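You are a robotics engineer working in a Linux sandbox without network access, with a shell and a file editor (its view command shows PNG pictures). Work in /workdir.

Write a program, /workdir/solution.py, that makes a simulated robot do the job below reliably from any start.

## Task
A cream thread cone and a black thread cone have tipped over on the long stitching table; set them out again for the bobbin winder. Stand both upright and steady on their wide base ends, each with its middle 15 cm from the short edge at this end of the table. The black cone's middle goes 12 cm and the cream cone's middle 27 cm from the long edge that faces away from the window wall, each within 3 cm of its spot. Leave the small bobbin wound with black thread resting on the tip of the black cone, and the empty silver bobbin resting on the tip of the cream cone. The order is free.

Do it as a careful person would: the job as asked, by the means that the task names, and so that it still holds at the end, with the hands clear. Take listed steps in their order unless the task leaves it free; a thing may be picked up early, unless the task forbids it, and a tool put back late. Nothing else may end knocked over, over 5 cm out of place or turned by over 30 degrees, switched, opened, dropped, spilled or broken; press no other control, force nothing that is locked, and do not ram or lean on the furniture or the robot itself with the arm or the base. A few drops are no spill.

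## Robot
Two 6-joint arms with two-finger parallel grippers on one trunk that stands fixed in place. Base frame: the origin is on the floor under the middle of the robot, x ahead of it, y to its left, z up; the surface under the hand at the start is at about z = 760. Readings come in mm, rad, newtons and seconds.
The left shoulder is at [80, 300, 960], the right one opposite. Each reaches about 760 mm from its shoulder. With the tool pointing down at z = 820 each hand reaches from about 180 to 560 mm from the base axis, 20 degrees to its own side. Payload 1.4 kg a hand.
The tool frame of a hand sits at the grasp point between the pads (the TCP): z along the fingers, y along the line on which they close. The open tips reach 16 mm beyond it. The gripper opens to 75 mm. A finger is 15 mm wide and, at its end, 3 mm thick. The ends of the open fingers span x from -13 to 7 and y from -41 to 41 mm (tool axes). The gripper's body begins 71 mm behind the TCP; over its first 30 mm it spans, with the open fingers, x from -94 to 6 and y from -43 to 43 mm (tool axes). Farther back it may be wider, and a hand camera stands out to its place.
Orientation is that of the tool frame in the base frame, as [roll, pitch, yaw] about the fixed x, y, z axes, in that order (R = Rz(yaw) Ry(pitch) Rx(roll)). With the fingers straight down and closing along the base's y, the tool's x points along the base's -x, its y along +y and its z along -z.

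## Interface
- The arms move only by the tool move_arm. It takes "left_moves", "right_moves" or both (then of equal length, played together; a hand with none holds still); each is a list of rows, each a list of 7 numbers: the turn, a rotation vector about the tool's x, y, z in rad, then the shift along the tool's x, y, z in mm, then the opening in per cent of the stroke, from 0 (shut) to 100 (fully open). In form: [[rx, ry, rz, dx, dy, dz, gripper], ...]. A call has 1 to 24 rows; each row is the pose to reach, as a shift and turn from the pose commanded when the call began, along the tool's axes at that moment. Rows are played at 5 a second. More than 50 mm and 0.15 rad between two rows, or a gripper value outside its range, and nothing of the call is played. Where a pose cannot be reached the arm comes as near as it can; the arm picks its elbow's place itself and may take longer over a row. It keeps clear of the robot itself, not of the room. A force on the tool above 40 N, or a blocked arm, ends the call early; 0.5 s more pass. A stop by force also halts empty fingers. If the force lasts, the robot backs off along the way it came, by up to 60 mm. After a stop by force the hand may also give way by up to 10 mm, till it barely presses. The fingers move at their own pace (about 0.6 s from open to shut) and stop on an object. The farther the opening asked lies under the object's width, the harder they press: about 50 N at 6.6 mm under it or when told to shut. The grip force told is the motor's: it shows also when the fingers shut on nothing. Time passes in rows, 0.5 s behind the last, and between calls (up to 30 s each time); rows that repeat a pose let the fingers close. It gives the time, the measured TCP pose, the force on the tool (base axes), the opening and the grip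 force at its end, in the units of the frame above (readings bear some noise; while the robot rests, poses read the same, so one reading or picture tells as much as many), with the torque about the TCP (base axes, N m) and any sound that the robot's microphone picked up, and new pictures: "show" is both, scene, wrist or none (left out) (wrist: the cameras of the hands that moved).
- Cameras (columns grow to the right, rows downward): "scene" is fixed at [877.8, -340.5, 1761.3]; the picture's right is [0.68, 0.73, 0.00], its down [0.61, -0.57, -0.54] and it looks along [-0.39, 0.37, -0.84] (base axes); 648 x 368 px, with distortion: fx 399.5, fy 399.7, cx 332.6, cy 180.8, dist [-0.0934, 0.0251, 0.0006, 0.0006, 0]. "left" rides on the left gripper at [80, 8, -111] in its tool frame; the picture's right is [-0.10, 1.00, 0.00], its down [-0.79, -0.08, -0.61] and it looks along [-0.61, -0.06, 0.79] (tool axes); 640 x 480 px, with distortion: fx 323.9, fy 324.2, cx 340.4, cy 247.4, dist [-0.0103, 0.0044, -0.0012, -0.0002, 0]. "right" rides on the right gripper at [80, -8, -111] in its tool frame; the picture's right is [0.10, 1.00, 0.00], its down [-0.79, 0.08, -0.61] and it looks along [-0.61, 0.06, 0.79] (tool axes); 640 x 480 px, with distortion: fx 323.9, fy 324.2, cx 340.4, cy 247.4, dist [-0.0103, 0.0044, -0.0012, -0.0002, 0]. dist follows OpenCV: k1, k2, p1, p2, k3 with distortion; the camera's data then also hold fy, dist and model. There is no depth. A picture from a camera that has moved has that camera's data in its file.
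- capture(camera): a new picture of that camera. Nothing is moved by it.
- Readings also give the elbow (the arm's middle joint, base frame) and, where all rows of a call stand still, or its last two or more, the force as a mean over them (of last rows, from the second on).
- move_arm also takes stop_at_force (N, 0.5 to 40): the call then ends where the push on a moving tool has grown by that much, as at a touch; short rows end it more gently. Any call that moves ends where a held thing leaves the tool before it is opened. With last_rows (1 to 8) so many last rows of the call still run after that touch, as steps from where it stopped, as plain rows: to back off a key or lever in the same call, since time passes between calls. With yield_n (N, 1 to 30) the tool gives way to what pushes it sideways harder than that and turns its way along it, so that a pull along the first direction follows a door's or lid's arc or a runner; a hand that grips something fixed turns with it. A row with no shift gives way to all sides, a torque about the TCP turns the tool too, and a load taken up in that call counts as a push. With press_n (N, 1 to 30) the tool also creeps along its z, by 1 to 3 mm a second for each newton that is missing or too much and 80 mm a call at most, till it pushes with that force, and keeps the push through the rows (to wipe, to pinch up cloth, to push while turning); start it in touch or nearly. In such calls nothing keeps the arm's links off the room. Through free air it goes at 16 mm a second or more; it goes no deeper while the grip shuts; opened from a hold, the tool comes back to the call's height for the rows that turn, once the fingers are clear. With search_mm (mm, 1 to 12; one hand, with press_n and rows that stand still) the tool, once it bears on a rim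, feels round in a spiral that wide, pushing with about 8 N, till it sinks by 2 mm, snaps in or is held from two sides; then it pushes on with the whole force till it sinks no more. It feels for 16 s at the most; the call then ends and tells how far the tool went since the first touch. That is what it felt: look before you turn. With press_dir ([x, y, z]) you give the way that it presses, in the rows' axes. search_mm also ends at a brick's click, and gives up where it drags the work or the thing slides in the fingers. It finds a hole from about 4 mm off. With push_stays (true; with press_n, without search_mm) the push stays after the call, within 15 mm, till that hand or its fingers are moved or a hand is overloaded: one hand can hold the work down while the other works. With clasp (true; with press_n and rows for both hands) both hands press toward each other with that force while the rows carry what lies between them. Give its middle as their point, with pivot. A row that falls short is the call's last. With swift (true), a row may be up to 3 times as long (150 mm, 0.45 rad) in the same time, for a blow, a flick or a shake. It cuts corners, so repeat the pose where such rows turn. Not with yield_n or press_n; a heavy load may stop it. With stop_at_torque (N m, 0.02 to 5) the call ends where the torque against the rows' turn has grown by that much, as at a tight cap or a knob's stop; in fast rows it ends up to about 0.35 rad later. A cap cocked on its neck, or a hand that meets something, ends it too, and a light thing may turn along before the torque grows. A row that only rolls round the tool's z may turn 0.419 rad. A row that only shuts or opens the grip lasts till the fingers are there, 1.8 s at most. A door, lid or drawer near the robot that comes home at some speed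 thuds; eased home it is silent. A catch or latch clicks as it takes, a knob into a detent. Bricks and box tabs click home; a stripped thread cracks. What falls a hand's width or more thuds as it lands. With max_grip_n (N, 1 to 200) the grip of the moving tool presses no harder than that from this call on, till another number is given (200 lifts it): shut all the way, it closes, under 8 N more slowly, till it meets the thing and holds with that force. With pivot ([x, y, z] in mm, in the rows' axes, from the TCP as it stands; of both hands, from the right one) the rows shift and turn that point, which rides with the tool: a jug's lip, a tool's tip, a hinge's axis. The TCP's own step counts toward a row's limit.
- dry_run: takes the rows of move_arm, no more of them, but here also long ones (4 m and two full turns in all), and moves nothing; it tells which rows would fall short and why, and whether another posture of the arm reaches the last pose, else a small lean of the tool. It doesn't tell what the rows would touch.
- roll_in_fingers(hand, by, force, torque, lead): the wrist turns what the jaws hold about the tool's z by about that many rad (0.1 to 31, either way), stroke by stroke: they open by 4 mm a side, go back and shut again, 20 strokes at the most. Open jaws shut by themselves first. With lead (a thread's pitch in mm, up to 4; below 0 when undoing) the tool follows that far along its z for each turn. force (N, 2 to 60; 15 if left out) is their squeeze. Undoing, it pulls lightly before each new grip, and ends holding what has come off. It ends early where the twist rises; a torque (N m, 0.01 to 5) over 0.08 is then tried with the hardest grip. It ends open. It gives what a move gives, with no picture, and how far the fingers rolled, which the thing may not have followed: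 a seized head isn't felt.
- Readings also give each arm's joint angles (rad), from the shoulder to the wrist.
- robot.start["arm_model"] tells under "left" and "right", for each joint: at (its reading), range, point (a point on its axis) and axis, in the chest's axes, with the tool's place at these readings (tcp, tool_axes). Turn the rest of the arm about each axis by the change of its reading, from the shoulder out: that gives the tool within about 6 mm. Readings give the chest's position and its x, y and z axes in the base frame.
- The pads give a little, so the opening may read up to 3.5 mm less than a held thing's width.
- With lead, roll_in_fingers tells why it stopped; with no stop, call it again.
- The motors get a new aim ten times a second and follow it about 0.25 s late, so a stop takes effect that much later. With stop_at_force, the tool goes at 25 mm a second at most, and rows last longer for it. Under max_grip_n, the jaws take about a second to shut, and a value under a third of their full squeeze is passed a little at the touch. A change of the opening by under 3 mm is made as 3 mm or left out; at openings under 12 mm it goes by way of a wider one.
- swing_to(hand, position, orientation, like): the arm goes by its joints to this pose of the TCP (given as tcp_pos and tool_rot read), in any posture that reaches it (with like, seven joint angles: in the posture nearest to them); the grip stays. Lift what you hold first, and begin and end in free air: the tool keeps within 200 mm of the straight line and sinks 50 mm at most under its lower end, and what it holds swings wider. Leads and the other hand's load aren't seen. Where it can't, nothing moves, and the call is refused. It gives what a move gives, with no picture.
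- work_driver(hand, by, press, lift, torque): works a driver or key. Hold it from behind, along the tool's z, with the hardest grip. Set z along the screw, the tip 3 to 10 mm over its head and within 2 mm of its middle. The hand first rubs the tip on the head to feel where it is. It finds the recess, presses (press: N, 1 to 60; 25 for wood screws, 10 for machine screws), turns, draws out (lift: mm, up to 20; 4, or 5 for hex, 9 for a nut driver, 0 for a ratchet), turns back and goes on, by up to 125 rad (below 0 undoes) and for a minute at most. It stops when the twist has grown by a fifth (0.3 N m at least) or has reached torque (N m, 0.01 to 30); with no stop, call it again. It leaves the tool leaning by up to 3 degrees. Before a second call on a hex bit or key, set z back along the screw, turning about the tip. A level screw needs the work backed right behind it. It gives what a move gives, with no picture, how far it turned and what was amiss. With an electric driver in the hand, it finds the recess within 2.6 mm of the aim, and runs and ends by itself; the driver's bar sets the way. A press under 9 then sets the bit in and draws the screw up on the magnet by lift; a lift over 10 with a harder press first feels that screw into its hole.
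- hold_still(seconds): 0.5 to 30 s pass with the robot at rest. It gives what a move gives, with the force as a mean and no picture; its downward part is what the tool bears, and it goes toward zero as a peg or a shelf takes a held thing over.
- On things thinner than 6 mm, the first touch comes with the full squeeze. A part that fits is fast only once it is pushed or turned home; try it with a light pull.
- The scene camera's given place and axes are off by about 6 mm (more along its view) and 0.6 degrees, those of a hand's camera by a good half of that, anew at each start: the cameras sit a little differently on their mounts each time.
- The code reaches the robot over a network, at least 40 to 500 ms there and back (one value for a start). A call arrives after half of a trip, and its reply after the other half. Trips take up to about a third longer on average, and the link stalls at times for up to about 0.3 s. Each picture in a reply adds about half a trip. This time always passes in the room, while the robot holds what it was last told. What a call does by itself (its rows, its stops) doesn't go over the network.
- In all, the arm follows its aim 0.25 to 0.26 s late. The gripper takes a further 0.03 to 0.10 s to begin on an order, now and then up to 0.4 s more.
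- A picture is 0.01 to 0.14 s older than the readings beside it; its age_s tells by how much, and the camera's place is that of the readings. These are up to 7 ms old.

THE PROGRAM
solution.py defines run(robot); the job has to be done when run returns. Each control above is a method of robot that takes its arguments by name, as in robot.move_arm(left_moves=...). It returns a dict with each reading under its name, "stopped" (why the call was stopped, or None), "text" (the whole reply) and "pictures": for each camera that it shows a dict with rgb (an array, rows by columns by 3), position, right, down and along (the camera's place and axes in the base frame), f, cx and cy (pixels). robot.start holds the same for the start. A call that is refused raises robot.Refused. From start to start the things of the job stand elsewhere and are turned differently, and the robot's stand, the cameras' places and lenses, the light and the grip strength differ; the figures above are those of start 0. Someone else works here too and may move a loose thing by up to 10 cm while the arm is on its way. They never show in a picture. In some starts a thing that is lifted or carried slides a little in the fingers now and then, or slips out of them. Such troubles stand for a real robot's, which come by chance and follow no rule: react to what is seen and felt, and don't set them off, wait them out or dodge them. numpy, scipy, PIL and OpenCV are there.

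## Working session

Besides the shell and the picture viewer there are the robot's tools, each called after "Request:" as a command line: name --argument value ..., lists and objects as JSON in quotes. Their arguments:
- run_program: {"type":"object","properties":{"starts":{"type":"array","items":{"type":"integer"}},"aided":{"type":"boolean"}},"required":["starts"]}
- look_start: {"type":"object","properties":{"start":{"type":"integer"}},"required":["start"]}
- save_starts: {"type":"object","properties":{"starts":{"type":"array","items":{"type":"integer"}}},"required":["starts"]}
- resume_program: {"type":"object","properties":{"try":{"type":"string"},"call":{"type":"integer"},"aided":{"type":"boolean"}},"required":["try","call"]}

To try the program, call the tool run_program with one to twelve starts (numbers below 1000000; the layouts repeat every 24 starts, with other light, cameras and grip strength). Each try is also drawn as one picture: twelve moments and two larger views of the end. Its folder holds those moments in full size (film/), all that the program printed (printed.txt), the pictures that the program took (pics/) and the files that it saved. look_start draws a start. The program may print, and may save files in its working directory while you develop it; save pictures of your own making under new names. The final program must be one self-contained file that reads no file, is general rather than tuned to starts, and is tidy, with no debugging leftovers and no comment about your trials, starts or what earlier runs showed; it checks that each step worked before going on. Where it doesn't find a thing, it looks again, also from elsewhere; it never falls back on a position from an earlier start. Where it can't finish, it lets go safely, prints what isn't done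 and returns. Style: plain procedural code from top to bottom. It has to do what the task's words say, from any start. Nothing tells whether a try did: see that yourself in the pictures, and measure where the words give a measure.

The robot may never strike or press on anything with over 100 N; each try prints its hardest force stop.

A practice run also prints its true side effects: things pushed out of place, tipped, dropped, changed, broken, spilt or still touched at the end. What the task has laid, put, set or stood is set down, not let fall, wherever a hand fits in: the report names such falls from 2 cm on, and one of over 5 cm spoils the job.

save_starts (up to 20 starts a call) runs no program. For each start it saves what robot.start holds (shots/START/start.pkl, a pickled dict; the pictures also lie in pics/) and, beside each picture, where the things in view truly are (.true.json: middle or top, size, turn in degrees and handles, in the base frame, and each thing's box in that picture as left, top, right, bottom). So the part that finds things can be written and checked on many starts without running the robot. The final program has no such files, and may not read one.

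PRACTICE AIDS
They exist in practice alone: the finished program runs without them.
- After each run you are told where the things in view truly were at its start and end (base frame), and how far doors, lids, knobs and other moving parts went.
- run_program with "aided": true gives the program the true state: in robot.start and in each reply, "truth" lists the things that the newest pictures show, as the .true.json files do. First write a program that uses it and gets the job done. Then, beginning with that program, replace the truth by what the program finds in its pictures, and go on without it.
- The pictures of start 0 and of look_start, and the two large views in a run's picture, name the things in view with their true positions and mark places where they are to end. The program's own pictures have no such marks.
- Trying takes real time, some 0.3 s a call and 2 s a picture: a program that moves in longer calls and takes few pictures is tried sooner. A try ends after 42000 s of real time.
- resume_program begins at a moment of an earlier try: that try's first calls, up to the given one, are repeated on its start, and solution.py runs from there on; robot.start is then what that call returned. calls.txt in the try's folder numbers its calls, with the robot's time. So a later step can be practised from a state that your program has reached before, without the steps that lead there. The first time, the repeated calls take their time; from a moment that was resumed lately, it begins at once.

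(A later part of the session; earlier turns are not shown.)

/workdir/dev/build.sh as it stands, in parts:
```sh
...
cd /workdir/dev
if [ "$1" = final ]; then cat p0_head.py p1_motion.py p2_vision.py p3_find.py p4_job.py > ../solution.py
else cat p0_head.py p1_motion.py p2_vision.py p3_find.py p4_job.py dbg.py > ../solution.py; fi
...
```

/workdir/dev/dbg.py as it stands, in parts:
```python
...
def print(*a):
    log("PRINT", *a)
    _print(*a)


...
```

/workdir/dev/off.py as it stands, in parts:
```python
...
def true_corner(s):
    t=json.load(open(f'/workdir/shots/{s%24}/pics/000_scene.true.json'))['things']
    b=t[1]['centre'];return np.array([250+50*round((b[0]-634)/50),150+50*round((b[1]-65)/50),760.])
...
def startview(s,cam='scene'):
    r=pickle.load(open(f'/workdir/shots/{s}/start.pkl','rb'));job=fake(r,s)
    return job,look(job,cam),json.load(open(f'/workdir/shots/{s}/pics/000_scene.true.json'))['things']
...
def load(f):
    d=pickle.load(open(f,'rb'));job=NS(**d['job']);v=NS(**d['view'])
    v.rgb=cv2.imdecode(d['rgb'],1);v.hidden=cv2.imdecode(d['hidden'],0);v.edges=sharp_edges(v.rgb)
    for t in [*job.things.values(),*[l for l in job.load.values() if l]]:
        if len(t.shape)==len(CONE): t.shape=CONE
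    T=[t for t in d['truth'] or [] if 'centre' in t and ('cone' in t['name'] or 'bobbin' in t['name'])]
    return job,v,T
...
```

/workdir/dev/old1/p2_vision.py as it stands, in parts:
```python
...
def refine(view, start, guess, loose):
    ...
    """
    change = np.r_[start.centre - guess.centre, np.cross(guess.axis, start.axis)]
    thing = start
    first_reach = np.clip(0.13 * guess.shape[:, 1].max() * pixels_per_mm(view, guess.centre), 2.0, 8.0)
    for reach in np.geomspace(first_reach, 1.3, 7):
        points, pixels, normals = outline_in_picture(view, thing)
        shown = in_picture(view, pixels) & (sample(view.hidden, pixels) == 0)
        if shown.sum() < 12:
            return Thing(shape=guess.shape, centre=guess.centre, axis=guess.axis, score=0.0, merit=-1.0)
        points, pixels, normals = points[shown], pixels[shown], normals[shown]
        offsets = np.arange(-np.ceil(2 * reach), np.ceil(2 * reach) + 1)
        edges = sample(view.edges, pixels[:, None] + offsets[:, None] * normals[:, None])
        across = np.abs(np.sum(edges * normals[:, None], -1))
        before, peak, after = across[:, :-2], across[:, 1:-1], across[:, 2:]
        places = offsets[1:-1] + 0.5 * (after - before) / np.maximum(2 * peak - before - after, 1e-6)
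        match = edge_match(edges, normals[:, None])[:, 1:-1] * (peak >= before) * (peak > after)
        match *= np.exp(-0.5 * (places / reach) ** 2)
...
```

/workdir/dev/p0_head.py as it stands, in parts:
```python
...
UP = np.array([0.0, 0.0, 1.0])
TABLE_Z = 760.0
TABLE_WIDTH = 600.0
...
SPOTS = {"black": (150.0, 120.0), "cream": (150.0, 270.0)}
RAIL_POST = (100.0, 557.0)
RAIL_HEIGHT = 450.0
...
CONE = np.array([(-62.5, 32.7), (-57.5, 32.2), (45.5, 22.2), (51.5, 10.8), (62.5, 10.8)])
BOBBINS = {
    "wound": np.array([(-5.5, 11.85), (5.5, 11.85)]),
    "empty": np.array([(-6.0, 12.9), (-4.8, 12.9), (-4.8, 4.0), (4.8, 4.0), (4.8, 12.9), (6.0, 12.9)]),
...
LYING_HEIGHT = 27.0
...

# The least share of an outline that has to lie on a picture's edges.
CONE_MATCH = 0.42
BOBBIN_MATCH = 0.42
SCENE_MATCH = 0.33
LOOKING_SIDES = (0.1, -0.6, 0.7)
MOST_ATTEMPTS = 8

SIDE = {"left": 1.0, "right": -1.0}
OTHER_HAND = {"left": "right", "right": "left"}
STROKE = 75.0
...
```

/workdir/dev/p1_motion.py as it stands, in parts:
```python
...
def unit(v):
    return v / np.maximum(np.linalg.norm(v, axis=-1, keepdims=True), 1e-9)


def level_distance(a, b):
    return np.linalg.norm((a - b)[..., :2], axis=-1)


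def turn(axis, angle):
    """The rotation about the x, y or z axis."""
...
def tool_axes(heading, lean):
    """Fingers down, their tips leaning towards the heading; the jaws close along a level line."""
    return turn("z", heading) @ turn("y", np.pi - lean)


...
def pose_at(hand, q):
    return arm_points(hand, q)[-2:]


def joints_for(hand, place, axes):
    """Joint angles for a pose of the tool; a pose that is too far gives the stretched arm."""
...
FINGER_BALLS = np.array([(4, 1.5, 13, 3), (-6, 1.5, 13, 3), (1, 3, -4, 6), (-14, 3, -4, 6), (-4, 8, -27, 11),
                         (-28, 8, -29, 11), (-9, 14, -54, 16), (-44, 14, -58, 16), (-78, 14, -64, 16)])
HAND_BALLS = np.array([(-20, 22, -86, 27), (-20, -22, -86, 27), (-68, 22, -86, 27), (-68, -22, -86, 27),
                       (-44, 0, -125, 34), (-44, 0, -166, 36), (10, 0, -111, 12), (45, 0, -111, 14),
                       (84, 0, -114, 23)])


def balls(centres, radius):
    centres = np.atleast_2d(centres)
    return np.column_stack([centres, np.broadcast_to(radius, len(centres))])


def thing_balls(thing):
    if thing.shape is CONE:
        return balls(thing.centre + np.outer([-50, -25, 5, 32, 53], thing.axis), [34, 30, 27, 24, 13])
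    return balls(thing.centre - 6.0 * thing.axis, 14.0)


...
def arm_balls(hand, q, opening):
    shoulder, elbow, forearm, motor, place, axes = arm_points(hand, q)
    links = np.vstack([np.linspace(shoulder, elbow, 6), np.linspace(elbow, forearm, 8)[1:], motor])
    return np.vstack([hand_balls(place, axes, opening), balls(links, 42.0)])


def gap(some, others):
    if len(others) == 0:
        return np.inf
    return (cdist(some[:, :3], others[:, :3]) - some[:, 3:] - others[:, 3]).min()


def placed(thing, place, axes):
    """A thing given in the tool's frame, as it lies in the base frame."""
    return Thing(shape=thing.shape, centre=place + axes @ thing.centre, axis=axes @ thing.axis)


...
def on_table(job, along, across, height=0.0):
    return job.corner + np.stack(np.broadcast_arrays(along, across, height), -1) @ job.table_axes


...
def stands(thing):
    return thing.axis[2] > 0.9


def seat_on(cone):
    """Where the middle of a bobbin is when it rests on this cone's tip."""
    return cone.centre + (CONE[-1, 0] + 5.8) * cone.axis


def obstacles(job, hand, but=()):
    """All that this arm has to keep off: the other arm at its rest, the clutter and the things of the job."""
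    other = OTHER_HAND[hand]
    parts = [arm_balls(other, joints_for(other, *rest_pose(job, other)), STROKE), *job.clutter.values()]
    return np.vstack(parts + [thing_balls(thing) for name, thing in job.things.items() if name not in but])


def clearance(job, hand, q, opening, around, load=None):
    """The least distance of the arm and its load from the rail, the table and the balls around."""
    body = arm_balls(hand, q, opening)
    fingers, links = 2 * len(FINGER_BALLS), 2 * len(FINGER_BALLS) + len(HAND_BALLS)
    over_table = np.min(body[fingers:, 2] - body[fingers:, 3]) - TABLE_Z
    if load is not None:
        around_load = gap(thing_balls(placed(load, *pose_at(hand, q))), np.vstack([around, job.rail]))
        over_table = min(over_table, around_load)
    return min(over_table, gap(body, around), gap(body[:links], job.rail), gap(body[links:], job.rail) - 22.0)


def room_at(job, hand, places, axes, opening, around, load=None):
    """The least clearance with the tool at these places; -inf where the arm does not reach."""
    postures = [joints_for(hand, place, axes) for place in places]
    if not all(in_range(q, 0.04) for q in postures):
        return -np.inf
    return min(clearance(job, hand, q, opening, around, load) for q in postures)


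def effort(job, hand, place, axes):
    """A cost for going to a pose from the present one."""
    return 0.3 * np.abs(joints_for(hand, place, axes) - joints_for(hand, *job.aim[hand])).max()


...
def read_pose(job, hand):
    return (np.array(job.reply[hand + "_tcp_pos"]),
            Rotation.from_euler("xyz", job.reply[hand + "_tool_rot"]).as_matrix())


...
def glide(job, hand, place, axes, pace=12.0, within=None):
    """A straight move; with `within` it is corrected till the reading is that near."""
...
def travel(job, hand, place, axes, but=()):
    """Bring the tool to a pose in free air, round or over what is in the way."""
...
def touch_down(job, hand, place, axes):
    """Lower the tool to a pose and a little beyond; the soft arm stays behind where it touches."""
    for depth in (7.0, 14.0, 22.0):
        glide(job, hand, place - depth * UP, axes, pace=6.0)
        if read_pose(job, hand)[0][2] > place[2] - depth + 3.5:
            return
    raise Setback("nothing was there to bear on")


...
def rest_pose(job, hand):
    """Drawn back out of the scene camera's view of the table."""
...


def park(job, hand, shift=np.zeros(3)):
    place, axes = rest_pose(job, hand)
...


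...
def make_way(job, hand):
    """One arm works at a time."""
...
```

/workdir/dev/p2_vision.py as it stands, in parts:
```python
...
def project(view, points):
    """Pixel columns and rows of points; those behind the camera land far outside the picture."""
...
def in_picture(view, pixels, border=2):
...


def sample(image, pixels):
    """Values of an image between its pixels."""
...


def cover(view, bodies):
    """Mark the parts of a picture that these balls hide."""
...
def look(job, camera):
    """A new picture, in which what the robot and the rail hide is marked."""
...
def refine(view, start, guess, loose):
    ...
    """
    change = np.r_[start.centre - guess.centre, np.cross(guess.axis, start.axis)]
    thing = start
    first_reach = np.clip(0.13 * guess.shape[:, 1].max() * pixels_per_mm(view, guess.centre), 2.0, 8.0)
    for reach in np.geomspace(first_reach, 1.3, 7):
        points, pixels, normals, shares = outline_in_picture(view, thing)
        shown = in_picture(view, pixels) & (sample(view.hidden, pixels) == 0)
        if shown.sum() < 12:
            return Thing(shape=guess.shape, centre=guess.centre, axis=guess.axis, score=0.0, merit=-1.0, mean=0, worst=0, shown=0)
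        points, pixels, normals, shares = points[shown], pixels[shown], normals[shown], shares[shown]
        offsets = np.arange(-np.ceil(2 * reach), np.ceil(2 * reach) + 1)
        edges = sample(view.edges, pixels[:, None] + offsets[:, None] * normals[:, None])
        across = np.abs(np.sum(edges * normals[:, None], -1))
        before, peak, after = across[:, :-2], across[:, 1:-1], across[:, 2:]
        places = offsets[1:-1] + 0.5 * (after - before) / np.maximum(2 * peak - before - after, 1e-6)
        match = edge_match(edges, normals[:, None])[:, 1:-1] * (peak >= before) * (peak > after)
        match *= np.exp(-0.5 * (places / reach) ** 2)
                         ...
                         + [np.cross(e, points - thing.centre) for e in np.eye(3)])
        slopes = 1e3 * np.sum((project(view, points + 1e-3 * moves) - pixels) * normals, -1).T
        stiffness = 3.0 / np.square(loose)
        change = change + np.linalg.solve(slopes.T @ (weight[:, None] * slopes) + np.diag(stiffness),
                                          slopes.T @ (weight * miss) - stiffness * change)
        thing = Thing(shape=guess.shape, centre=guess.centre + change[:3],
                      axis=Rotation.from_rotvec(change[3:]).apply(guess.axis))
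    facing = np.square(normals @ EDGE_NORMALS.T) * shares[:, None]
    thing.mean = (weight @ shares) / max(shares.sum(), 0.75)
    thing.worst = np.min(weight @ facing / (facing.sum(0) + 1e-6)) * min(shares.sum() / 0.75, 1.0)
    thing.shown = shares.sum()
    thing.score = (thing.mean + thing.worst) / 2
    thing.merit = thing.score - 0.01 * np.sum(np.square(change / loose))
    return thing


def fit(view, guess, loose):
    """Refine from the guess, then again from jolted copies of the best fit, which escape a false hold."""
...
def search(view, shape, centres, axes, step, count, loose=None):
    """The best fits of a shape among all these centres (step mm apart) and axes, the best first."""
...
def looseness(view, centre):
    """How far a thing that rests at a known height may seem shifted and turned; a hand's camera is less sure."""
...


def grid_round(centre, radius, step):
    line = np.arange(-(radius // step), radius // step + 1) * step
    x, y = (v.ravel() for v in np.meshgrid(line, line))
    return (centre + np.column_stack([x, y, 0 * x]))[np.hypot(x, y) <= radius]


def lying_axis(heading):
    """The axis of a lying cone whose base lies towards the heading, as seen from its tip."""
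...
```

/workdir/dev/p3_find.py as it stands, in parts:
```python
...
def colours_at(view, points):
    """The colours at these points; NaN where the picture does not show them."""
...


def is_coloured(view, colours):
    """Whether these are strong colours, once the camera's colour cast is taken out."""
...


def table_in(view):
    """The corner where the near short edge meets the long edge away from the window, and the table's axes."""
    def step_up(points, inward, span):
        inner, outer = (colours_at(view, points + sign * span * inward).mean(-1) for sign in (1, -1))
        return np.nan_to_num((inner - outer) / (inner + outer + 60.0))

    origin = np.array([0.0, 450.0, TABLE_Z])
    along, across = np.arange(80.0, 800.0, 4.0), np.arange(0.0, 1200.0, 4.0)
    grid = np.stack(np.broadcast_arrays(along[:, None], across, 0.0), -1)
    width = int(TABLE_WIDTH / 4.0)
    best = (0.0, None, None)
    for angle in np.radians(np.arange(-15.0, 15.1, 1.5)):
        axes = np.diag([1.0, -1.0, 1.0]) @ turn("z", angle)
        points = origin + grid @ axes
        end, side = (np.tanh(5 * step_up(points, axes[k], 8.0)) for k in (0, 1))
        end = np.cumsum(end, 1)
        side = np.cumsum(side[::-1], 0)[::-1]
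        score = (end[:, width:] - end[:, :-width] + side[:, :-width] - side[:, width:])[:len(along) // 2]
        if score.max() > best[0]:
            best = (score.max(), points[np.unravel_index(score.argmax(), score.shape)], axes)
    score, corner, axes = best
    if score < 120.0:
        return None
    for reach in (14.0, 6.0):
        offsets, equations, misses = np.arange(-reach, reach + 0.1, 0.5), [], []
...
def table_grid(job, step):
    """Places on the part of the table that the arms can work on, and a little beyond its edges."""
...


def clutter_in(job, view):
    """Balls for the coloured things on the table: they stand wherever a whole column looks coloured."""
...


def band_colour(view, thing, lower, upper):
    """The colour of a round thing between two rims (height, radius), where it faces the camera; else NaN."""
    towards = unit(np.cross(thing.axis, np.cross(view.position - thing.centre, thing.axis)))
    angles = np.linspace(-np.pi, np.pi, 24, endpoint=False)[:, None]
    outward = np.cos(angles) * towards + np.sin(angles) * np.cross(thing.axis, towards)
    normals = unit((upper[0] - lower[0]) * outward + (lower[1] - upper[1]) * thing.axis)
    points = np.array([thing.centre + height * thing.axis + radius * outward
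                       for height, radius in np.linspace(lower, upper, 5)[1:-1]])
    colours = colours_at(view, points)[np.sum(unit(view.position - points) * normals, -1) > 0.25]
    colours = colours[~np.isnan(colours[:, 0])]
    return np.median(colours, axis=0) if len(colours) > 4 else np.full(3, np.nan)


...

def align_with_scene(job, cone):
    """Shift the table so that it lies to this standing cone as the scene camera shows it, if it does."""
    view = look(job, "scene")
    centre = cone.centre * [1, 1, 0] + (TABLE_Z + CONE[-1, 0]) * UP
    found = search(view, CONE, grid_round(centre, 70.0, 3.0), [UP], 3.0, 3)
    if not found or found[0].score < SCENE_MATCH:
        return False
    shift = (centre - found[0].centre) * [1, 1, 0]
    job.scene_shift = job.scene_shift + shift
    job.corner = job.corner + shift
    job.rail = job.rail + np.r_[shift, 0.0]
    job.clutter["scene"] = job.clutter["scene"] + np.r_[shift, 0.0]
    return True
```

View /workdir/pics/m.png

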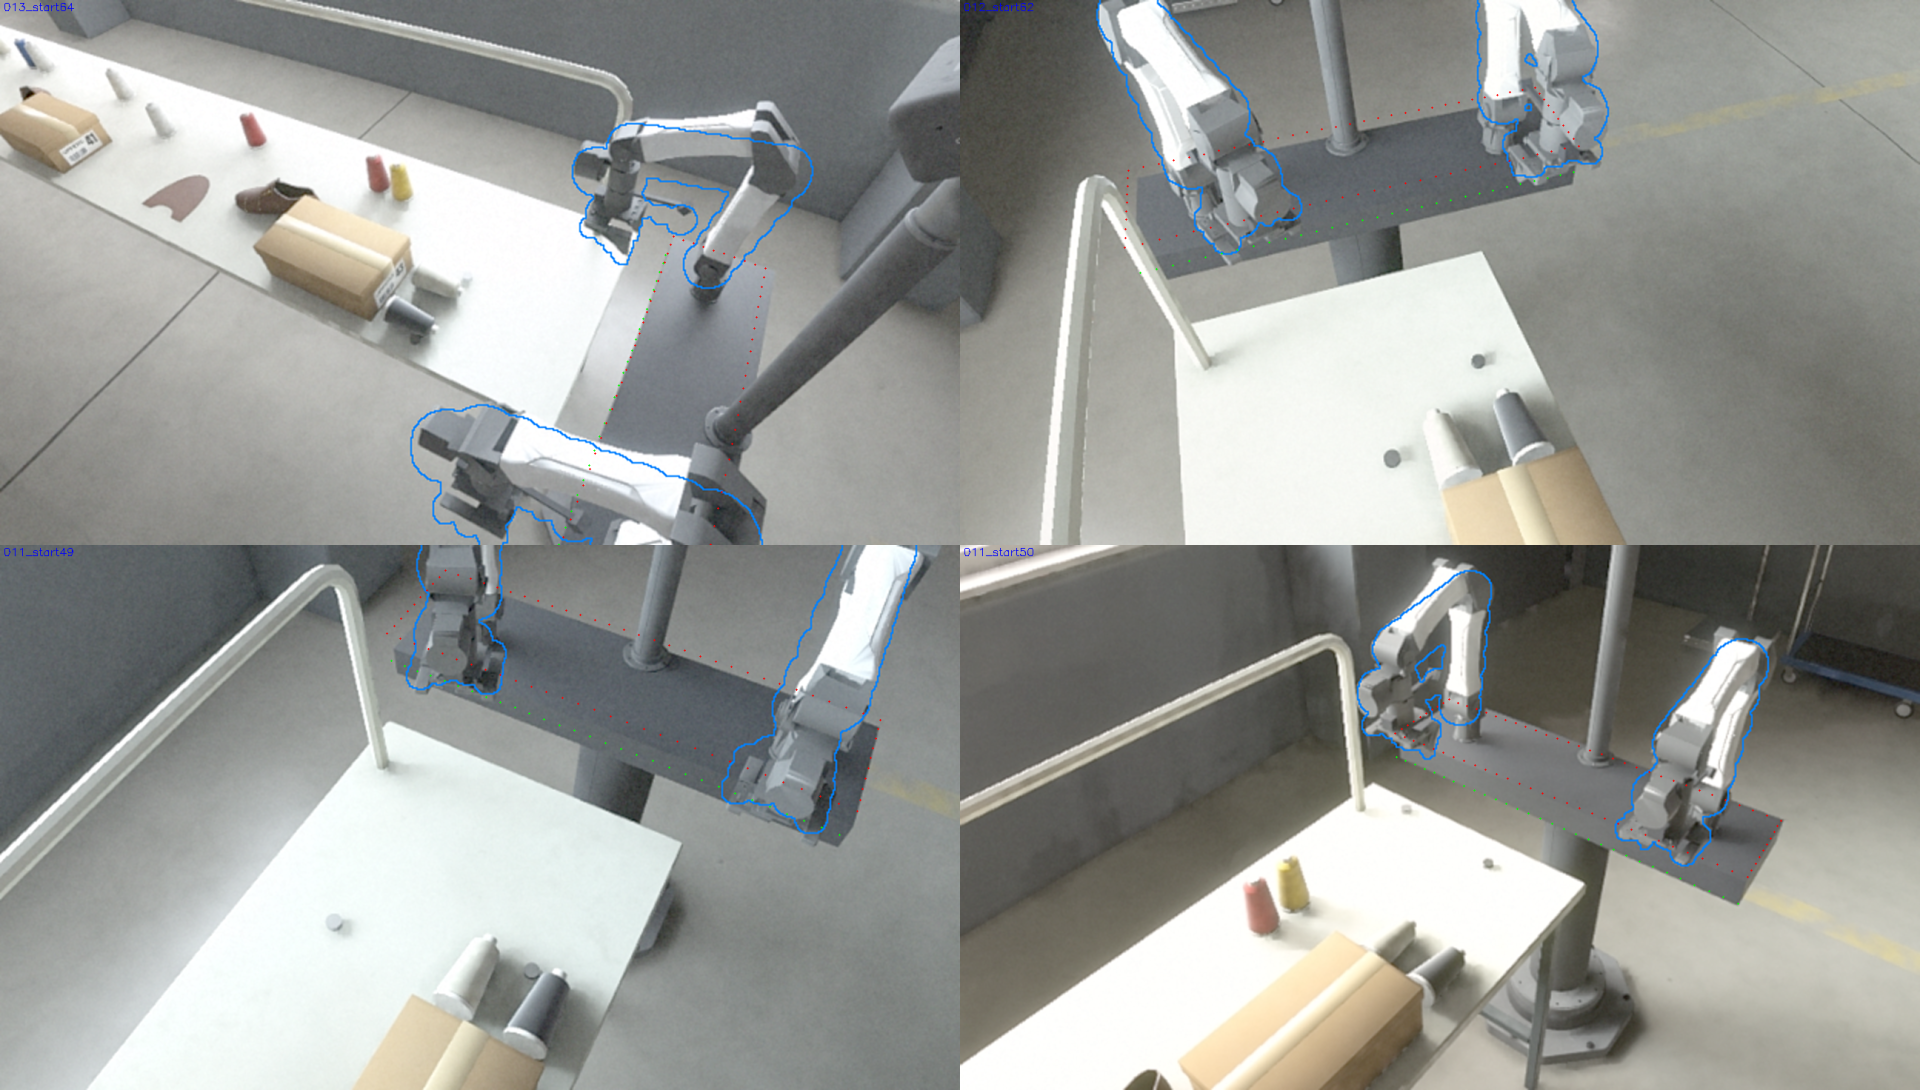

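```bash
cd /workdir/dev; export OMP_NUM_THREADS=1 OPENBLAS_NUM_THREADS=1
python3 - <<'E'
def sub(s,a,b):
    assert s.count(a)==1,(a,s.count(a))
    return s.replace(a,b)
s=open('p0_head.py').read()
s=sub(s,'''BOBBINS = {
''','''SOME_BOBBIN = np.array([(-5.75, 12.4), (5.75, 12.4)])
BOBBINS = {
''')
s=sub(s,'''CONE_MATCH = 0.42
BOBBIN_MATCH = 0.42
SCENE_MATCH = 0.33
LOOKING_SIDES = (0.1, -0.6, 0.7)
''','''FIRST_MATCH = 0.44
NEXT_MATCH = 0.36
SCENE_MATCH = 0.3

LOOKING_SIDES = (0.2, 0.8, -0.5)  # headings; the window's glare is least in the first
''')
s=sub(s,'''# The least share of an outline that has to lie on a picture's edges.
''','''# The least share of an outline that has to lie on a picture's edges: for a find, where a thing is expected,
# and in the scene camera's picture.
''')
open('p0_head.py','w').write(s)

s=open('p1_motion.py').read()
s=sub(s,'''                       (84, 0, -114, 23)])
''','''                       (84, 0, -114, 23)])
CROSSBAR_BALLS = np.array([(122, y, 830, 55) for y in range(-420, 421, 35)])
''')
s=sub(s,'''    """All that this arm has to keep off: the other arm at its rest, the clutter and the things of the job."""
    other = OTHER_HAND[hand]
    parts = [arm_balls(other, joints_for(other, *rest_pose(job, other)), STROKE), *job.clutter.values()]
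    return np.vstack(parts + [thing_balls(thing) for name, thing in job.things.items() if name not in but])
''','''    """All that this arm has to keep off: the trunk, the other arm at its rest, the clutter and the job's things."""
    other = OTHER_HAND[hand]
    return np.vstack([CROSSBAR_BALLS, arm_balls(other, joints_for(other, *rest_pose(job, other)), STROKE),
                      *job.clutter.values(),
                      *(thing_balls(thing) for name, thing in job.things.items() if name not in but)])
''')
s=sub(s,'''    """The least distance of the arm and its load from the rail, the table and the balls around."""
    body = arm_balls(hand, q, opening)
    fingers, links = 2 * len(FINGER_BALLS), 2 * len(FINGER_BALLS) + len(HAND_BALLS)
    over_table = np.min(body[fingers:, 2] - body[fingers:, 3]) - TABLE_Z
    if load is not None:
        around_load = gap(thing_balls(placed(load, *pose_at(hand, q))), np.vstack([around, job.rail]))
        over_table = min(over_table, around_load)
    return min(over_table, gap(body, around), gap(body[:links], job.rail), gap(body[links:], job.rail) - 22.0)
''','''    """The least distance of the arm and its load from the table, the rail, its own upper arm and the balls around."""
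    body = arm_balls(hand, q, opening)
    fingers = 2 * len(FINGER_BALLS)
    gripper, links = np.split(body, [fingers + len(HAND_BALLS)])
    if load is not None:
        gripper = np.vstack([gripper, thing_balls(placed(load, *pose_at(hand, q)))])
    return min(np.min(body[fingers:, 2] - body[fingers:, 3]) - TABLE_Z, gap(np.vstack([gripper, links]), around),
               gap(gripper, job.rail), gap(links, job.rail) - 22.0, gap(gripper, links[:6]) - 15.0)
''')
s=sub(s,'''    """Lower the tool to a pose and a little beyond; the soft arm stays behind where it touches."""
    for depth in (7.0, 14.0, 22.0):
        glide(job, hand, place - depth * UP, axes, pace=6.0)
        if read_pose(job, hand)[0][2] > place[2] - depth + 3.5:
            return
''','''    """Lower the tool to a pose and on in small steps, till the soft arm stays behind because it touches."""
    height = np.inf
    for depth in (3.0, 9.0, 15.0, 21.0, 27.0):
        glide(job, hand, place - depth * UP, axes, pace=7.0)
        before, height = height, read_pose(job, hand)[0][2]
        if height > max(before - 2.0, place[2] - depth + 5.0):
            return
''')
open('p1_motion.py','w').write(s)

s=open('p2_vision.py').read()
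s=sub(s,'''    thing.mean = (weight @ shares) / max(shares.sum(), 0.75)
    thing.worst = np.min(weight @ facing / (facing.sum(0) + 1e-6)) * min(shares.sum() / 0.75, 1.0)
    thing.shown = shares.sum()
    thing.score = (thing.mean + thing.worst) / 2
''','''    on_average, at_worst = weight @ shares / shares.sum(), np.min(weight @ facing / (facing.sum(0) + 1e-6))
    thing.score = (on_average + at_worst) / 2 * min(shares.sum() / 0.75, 1.0)
''')
s=sub(s,"score=0.0, merit=-1.0, mean=0, worst=0, shown=0)","score=0.0, merit=-1.0)")
s=sub(s,'''def grid_round(centre, radius, step):
    line = np.arange(-(radius // step), radius // step + 1) * step
    x, y = (v.ravel() for v in np.meshgrid(line, line))
    return (centre + np.column_stack([x, y, 0 * x]))[np.hypot(x, y) <= radius]
''','''def grid_round(centre, radius, step, plane=np.eye(3)[:2]):
    line = np.arange(-(radius // step), radius // step + 1) * step
    shifts = np.array(list(product(line, line)))
    return centre + shifts[np.linalg.norm(shifts, axis=1) <= radius] @ plane


def at_height_on_ray(view, point, height):
    """The place at this height that a picture shows at the same pixel as this point."""
    ray = point - view.position
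    return view.position + ray * (height - view.position[2]) / ray[2]
''')
open('p2_vision.py','w').write(s)

s=open('p3_find.py').read()
s=sub(s,'''        end = np.cumsum(end, 1)
''','''        end = np.cumsum(end * np.nan_to_num(colours_at(view, points + 20.0 * axes[0]).mean(-1) / white) ** 2, 1)
''')
s=sub(s,'''    origin = np.array([0.0, 450.0, TABLE_Z])
''','''    origin, white = np.array([0.0, 450.0, TABLE_Z]), np.percentile(view.rgb.mean(2), 95)
''')
i=s.index('def band_colour');j=s.index('def align_with_scene')
s=s[:i]+'''def band_pixels(view, thing, lower, upper):
    """Pixels that show a round thing between two rims (height, radius)."""
    towards = unit(np.cross(thing.axis, np.cross(view.position - thing.centre, thing.axis)))
    angles = np.linspace(-np.pi, np.pi, 36, endpoint=False)[:, None]
    outward = np.cos(angles) * towards + np.sin(angles) * np.cross(thing.axis, towards)
    normals = unit((upper[0] - lower[0]) * outward + (lower[1] - upper[1]) * thing.axis)
    points = np.array([thing.centre + height * thing.axis + radius * outward
                       for height, radius in np.linspace(lower, upper, 8)[1:-1]])
    pixels = project(view, points[np.sum(unit(view.position - points) * normals, -1) > 0.3])
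    return pixels[in_picture(view, pixels) & (sample(view.hidden, pixels) == 0)]


def is_plain(view, thing):
    """Whether a fit looks as plain as a cone's side or a bobbin's top, unlike print or a heap of things."""
    pixels = band_pixels(view, thing, *(CONE[1:3] if thing.shape is CONE else [(5.75, 9.5), (5.75, 0.0)]))
    return len(pixels) > 8 and np.mean(np.linalg.norm(sample(view.edges, pixels), axis=-1) > 1.5) < 0.33


def cone_name(view, cone):
    """'black' or 'cream', by how the thread compares with the white tip in the same light; None if it is neither."""
    rims = np.vstack([CONE, (CONE[-1, 0], 0.0)])
    bands = [sample(view.rgb, band_pixels(view, cone, *rims[k:k + 2])) for k in (1, 2, 3, 4)]
    side, shoulder, neck, top = (np.median(band, axis=0) if len(band) > 8 else np.full(3, np.nan) for band in bands)
    shade = np.fmin(side.mean() / (neck.mean() + 1.0), shoulder.mean() / (top.mean() + 1.0))
    if is_coloured(view, side):
        return None
    return "black" if shade < 0.48 else "cream" if shade > 0.53 else None


def sound_fits(view, found, apart):
    """Those of these fits that are good, the best first, without any that is the same thing again."""
    kept = []
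    for thing in sorted(found, key=lambda thing: -thing.merit):
        if (thing.score > FIRST_MATCH and is_plain(view, thing)
                and all(level_distance(thing.centre, other.centre) > apart for other in kept)):
            kept.append(thing)
    return kept


def cones_in(view, places):
    """The cones that lie or stand on these places of the table."""
    colours = colours_at(view, places + LYING_HEIGHT * UP)
    grey = places[np.isfinite(colours[:, 0]) & ~is_coloured(view, colours)]
    lying = [lying_axis(heading) for heading in np.radians(np.arange(0, 360, 9))]
    return sound_fits(view, search(view, CONE, grey + LYING_HEIGHT * UP, lying, 6.0, 6)
                      + search(view, CONE, places + CONE[-1, 0] * UP, [UP], 6.0, 3), 50.0)


def bobbins_in(view, places):
    return sound_fits(view, search(view, SOME_BOBBIN, places + SOME_BOBBIN[-1, 0] * UP, [UP], 2.5, 7), 20.0)


def sight(view, thing, radius):
    """Where a picture shows a thing that should be within this radius of its noted place; else None."""
    best = fit(view, thing, looseness(view, thing.centre))
    if best.score < 0.6:
        step = 4.0 if thing.shape is CONE else 2.0
        axes = [thing.axis] if stands(thing) else [turn("z", angle) @ thing.axis for angle in (-0.1, 0.0, 0.1)]
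        found = search(view, thing.shape, grid_round(thing.centre, radius, step), axes, step, 2)
        best = max([best] + found, key=lambda other: other.score)
    return best if best.score > NEXT_MATCH and is_plain(view, best) else None


def bobbin_on_tip(view, cone, name):
    """The bobbin that rests on this cone's tip; else None."""
    seat = seat_on(cone)
    found = search(view, BOBBINS[name], grid_round(seat, 8.0, 2.0), [cone.axis], 2.0, 2,
                   np.array([10.0, 10.0, 1.5, 0.02, 0.02, 0.2]))
    if found and found[0].score > FIRST_MATCH and np.linalg.norm(found[0].centre - seat) < 8.0:
        return found[0]
    return None


def hide(view, cone):
    """Keep a cone, and what may rest on its tip, from being taken for something else."""
    heights = np.array([-52.0, -38.0, -22.0, -5.0, 12.0, 30.0, 52.0, 64.0])
    cover(view, balls(cone.centre + np.outer(heights, cone.axis), [32, 31, 30, 28, 26, 25, 15, 16]))


def take_in(job, view):
    """Note the clutter, cones and bobbins that a hand's picture shows; gives the names of the things seen.

    The bobbins look alike: each gets the name of the nearest one known, and the fingers tell later which it is.
    """
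    def in_sight(places):
        return places[np.linalg.norm(places - view.position, axis=1) < 2.0 * (view.position[2] - TABLE_Z) + 60.0]

    job.clutter["hand"] = clutter_in(job, view)
    seen = {}
    for name in SPOTS.keys() & job.done:
        hide(view, sight(view, job.things[name], 50.0) or job.things[name])
    if SPOTS.keys() - job.done:
        for cone in cones_in(view, in_sight(table_grid(job, 6.0))):
            name = cone_name(view, cone)
            if name is not None and name not in job.done:
                seen.setdefault(name, cone)
            hide(view, cone)
    for bobbin in bobbins_in(view, in_sight(table_grid(job, 2.5))):
        apart = {name: level_distance(job.things[name].centre, bobbin.centre) if name in job.things else 90.0
                 for name in CONE_OF if name not in job.done and name not in seen}
        if apart and min(apart.values()) < 140.0:
            seen[min(apart, key=apart.get)] = bobbin
    job.things.update(seen)
    return seen.keys()


# ---------------------------------------------------------------- looking round

def find_table(job):
    """Find the table in the scene camera's picture; if the arms are in the way, they move and it looks again."""
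    for shift in ((0.0, 0.0, 0.0), (0.0, 0.0, 120.0), (40.0, 110.0, 60.0)):
        for hand in SIDE:
            park(job, hand, np.array(shift))
        view = look(job, "scene")
        table = table_in(view)
        if table is not None:
            job.corner, job.table_axes = table
            post = on_table(job, *RAIL_POST, np.arange(0.0, RAIL_HEIGHT, 20.0))
            bar = on_table(job, np.arange(RAIL_POST[0], 800.0, 20.0), RAIL_POST[1], RAIL_HEIGHT)
            job.rail = balls(np.vstack([post, bar]), 25.0)
            job.clutter["scene"] = clutter_in(job, view)
            return


def look_at(job, target, side, height, hands=tuple(SIDE)):
    """A picture of a place from a hand at this height over the table, facing as nearly as it can to this side."""
    options = []
    for hand in hands:
        around = obstacles(job, hand)
        for heading, lean in product(np.radians(np.arange(-90, 91, 15)), np.radians((0, 15, 30, 45))):
            axes = tool_axes(heading, lean)
            place = target + axes[:, 2] * (TABLE_Z + height - target[2]) / axes[2, 2]
            room = room_at(job, hand, [place], axes, STROKE, around)
            if room > 15.0:
                cost = abs(heading - side) + abs(lean - 0.3) + effort(job, hand, place, axes) - min(room, 40.0) / 40
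                options.append((cost, hand, place, axes))
    if not options:
        return None
    _, hand, place, axes = min(options, key=lambda option: option[0])
    make_way(job, hand)
    job.opening[hand] = STROKE
    travel(job, hand, place, axes)
    return look(job, hand)


def survey(job):
    """See what lies on and round the spots."""
    for along in (110.0, 280.0):
        view = look_at(job, on_table(job, along, TABLE_WIDTH / 2), LOOKING_SIDES[0], 220.0)
        if view is not None:
            take_in(job, view)


def hunt(job, name):
    """Look for a thing where it was last, then all over the table, from far and near and from several sides."""
    targets = [(job.last_seen[name], 170.0)] if name in job.last_seen else []
    targets += [(on_table(job, along, TABLE_WIDTH / 2), 220.0) for along in (420.0, 280.0, 110.0)]
    targets += [(on_table(job, *place), 170.0) for place in product((80.0, 240.0, 400.0), (450.0, 290.0, 110.0))]
    for side, (target, height) in product(LOOKING_SIDES, targets):
        view = look_at(job, target, side, height)
        if view is not None and name in take_in(job, view):
            return True
    return False


def views_of(job, name, hand=None):
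    """Pictures of a standing cone, one by one: from where this hand is, then from several sides."""
    if hand is not None:
        yield look(job, hand)
    for side in LOOKING_SIDES:
        view = look_at(job, job.things[name].centre + 20.0 * UP, side, 190.0)
        if view is not None:
            yield view


'''+s[j:]
open('p3_find.py','w').write(s)
E
cat > t30.py <<'E'
from off import *
E=[]
for f in sorted(glob.glob('/workdir/runs/01[0123]_*/v000*')):
    job,v,T=load(f);s=int(f.split('start')[1].split('/')[0]);r=table_in(v)
    E.append((s,None if r is None else (r[0]-true_corner(s))[:2].round().tolist()))
for s in range(40):
    job,v,T=startview(s);r=table_in(v);E.append((s,None if r is None else (r[0]-true_corner(s))[:2].round().tolist()))
print(E)
E
python3 t30.py
```

```text
[(13, [3.0, -1.0]), (48, [8.0, -15.0]), (49, [20.0, 8.0]), (50, [-3.0, 3.0]), (52, [-3.0, 2.0]), (53, [2.0, -7.0]), (54, [17.0, -3.0]), (55, [14.0, -7.0]), (56, [-7.0, -3.0]), (57, [0.0, 5.0]), (58, [2.0, 2.0]), (59, [-3.0, 4.0]), (60, [6.0, -0.0]), (61, [-13.0, 11.0]), (62, [25.0, -7.0]), (63, [-6.0, 20.0]), (64, [1.0, -16.0]), (65, [-16.0, -8.0]), (66, [4.0, -5.0]), (67, [-14.0, -1.0]), (68, [-17.0, 2.0]), (69, [5.0, 2.0]), (70, [16.0, 3.0]), (71, [-9.0, -6.0]), (75, [3.0, -5.0]), (0, [-9.0, -4.0]), (1, [2.0, -18.0]), (2, [10.0, 10.0]), (3, [-14.0, -10.0]), (4, [-21.0, -0.0]), (5, [-1.0, 2.0]), (6, [-8.0, 5.0]), (7, [-0.0, 6.0]), (8, [0.0, -2.0]), (9, [4.0, -25.0]), (10, [-6.0, -0.0]), (11, [2.0, -18.0]), (12, [-7.0, -4.0]), (13, [3.0, -1.0]), (14, [-7.0, 10.0]), (15, [-7.0, -5.0]), (16, [5.0, 2.0]), (17, [3.0, -14.0]), (18, [-12.0, 10.0]), (19, [9.0, 5.0]), (20, [-12.0, -17.0]), (21, [-11.0, 7.0]), (22, [-5.0, 1.0]), (23, [-3.0, -15.0]), (24, [-4.0, 8.0]), (25, [-0.0, -21.0]), (26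, [-7.0, -33.0]), (27, [-1.0, -3.0]), (28, [23.0, -2.0]), (29, [13.0, -17.0]), (30, [22.0, -14.0]), (31, [-4.0, 3.0]), (32, [15.0, -23.0]), (33, [-12.0, -2.0]), (34, [-9.0, -7.0]), (35, [17.0, -16.0]), (36, [17.0, -6.0]), (37, [13.0, -14.0]), (38, [8.0, -11.0]), (39, None)]
```

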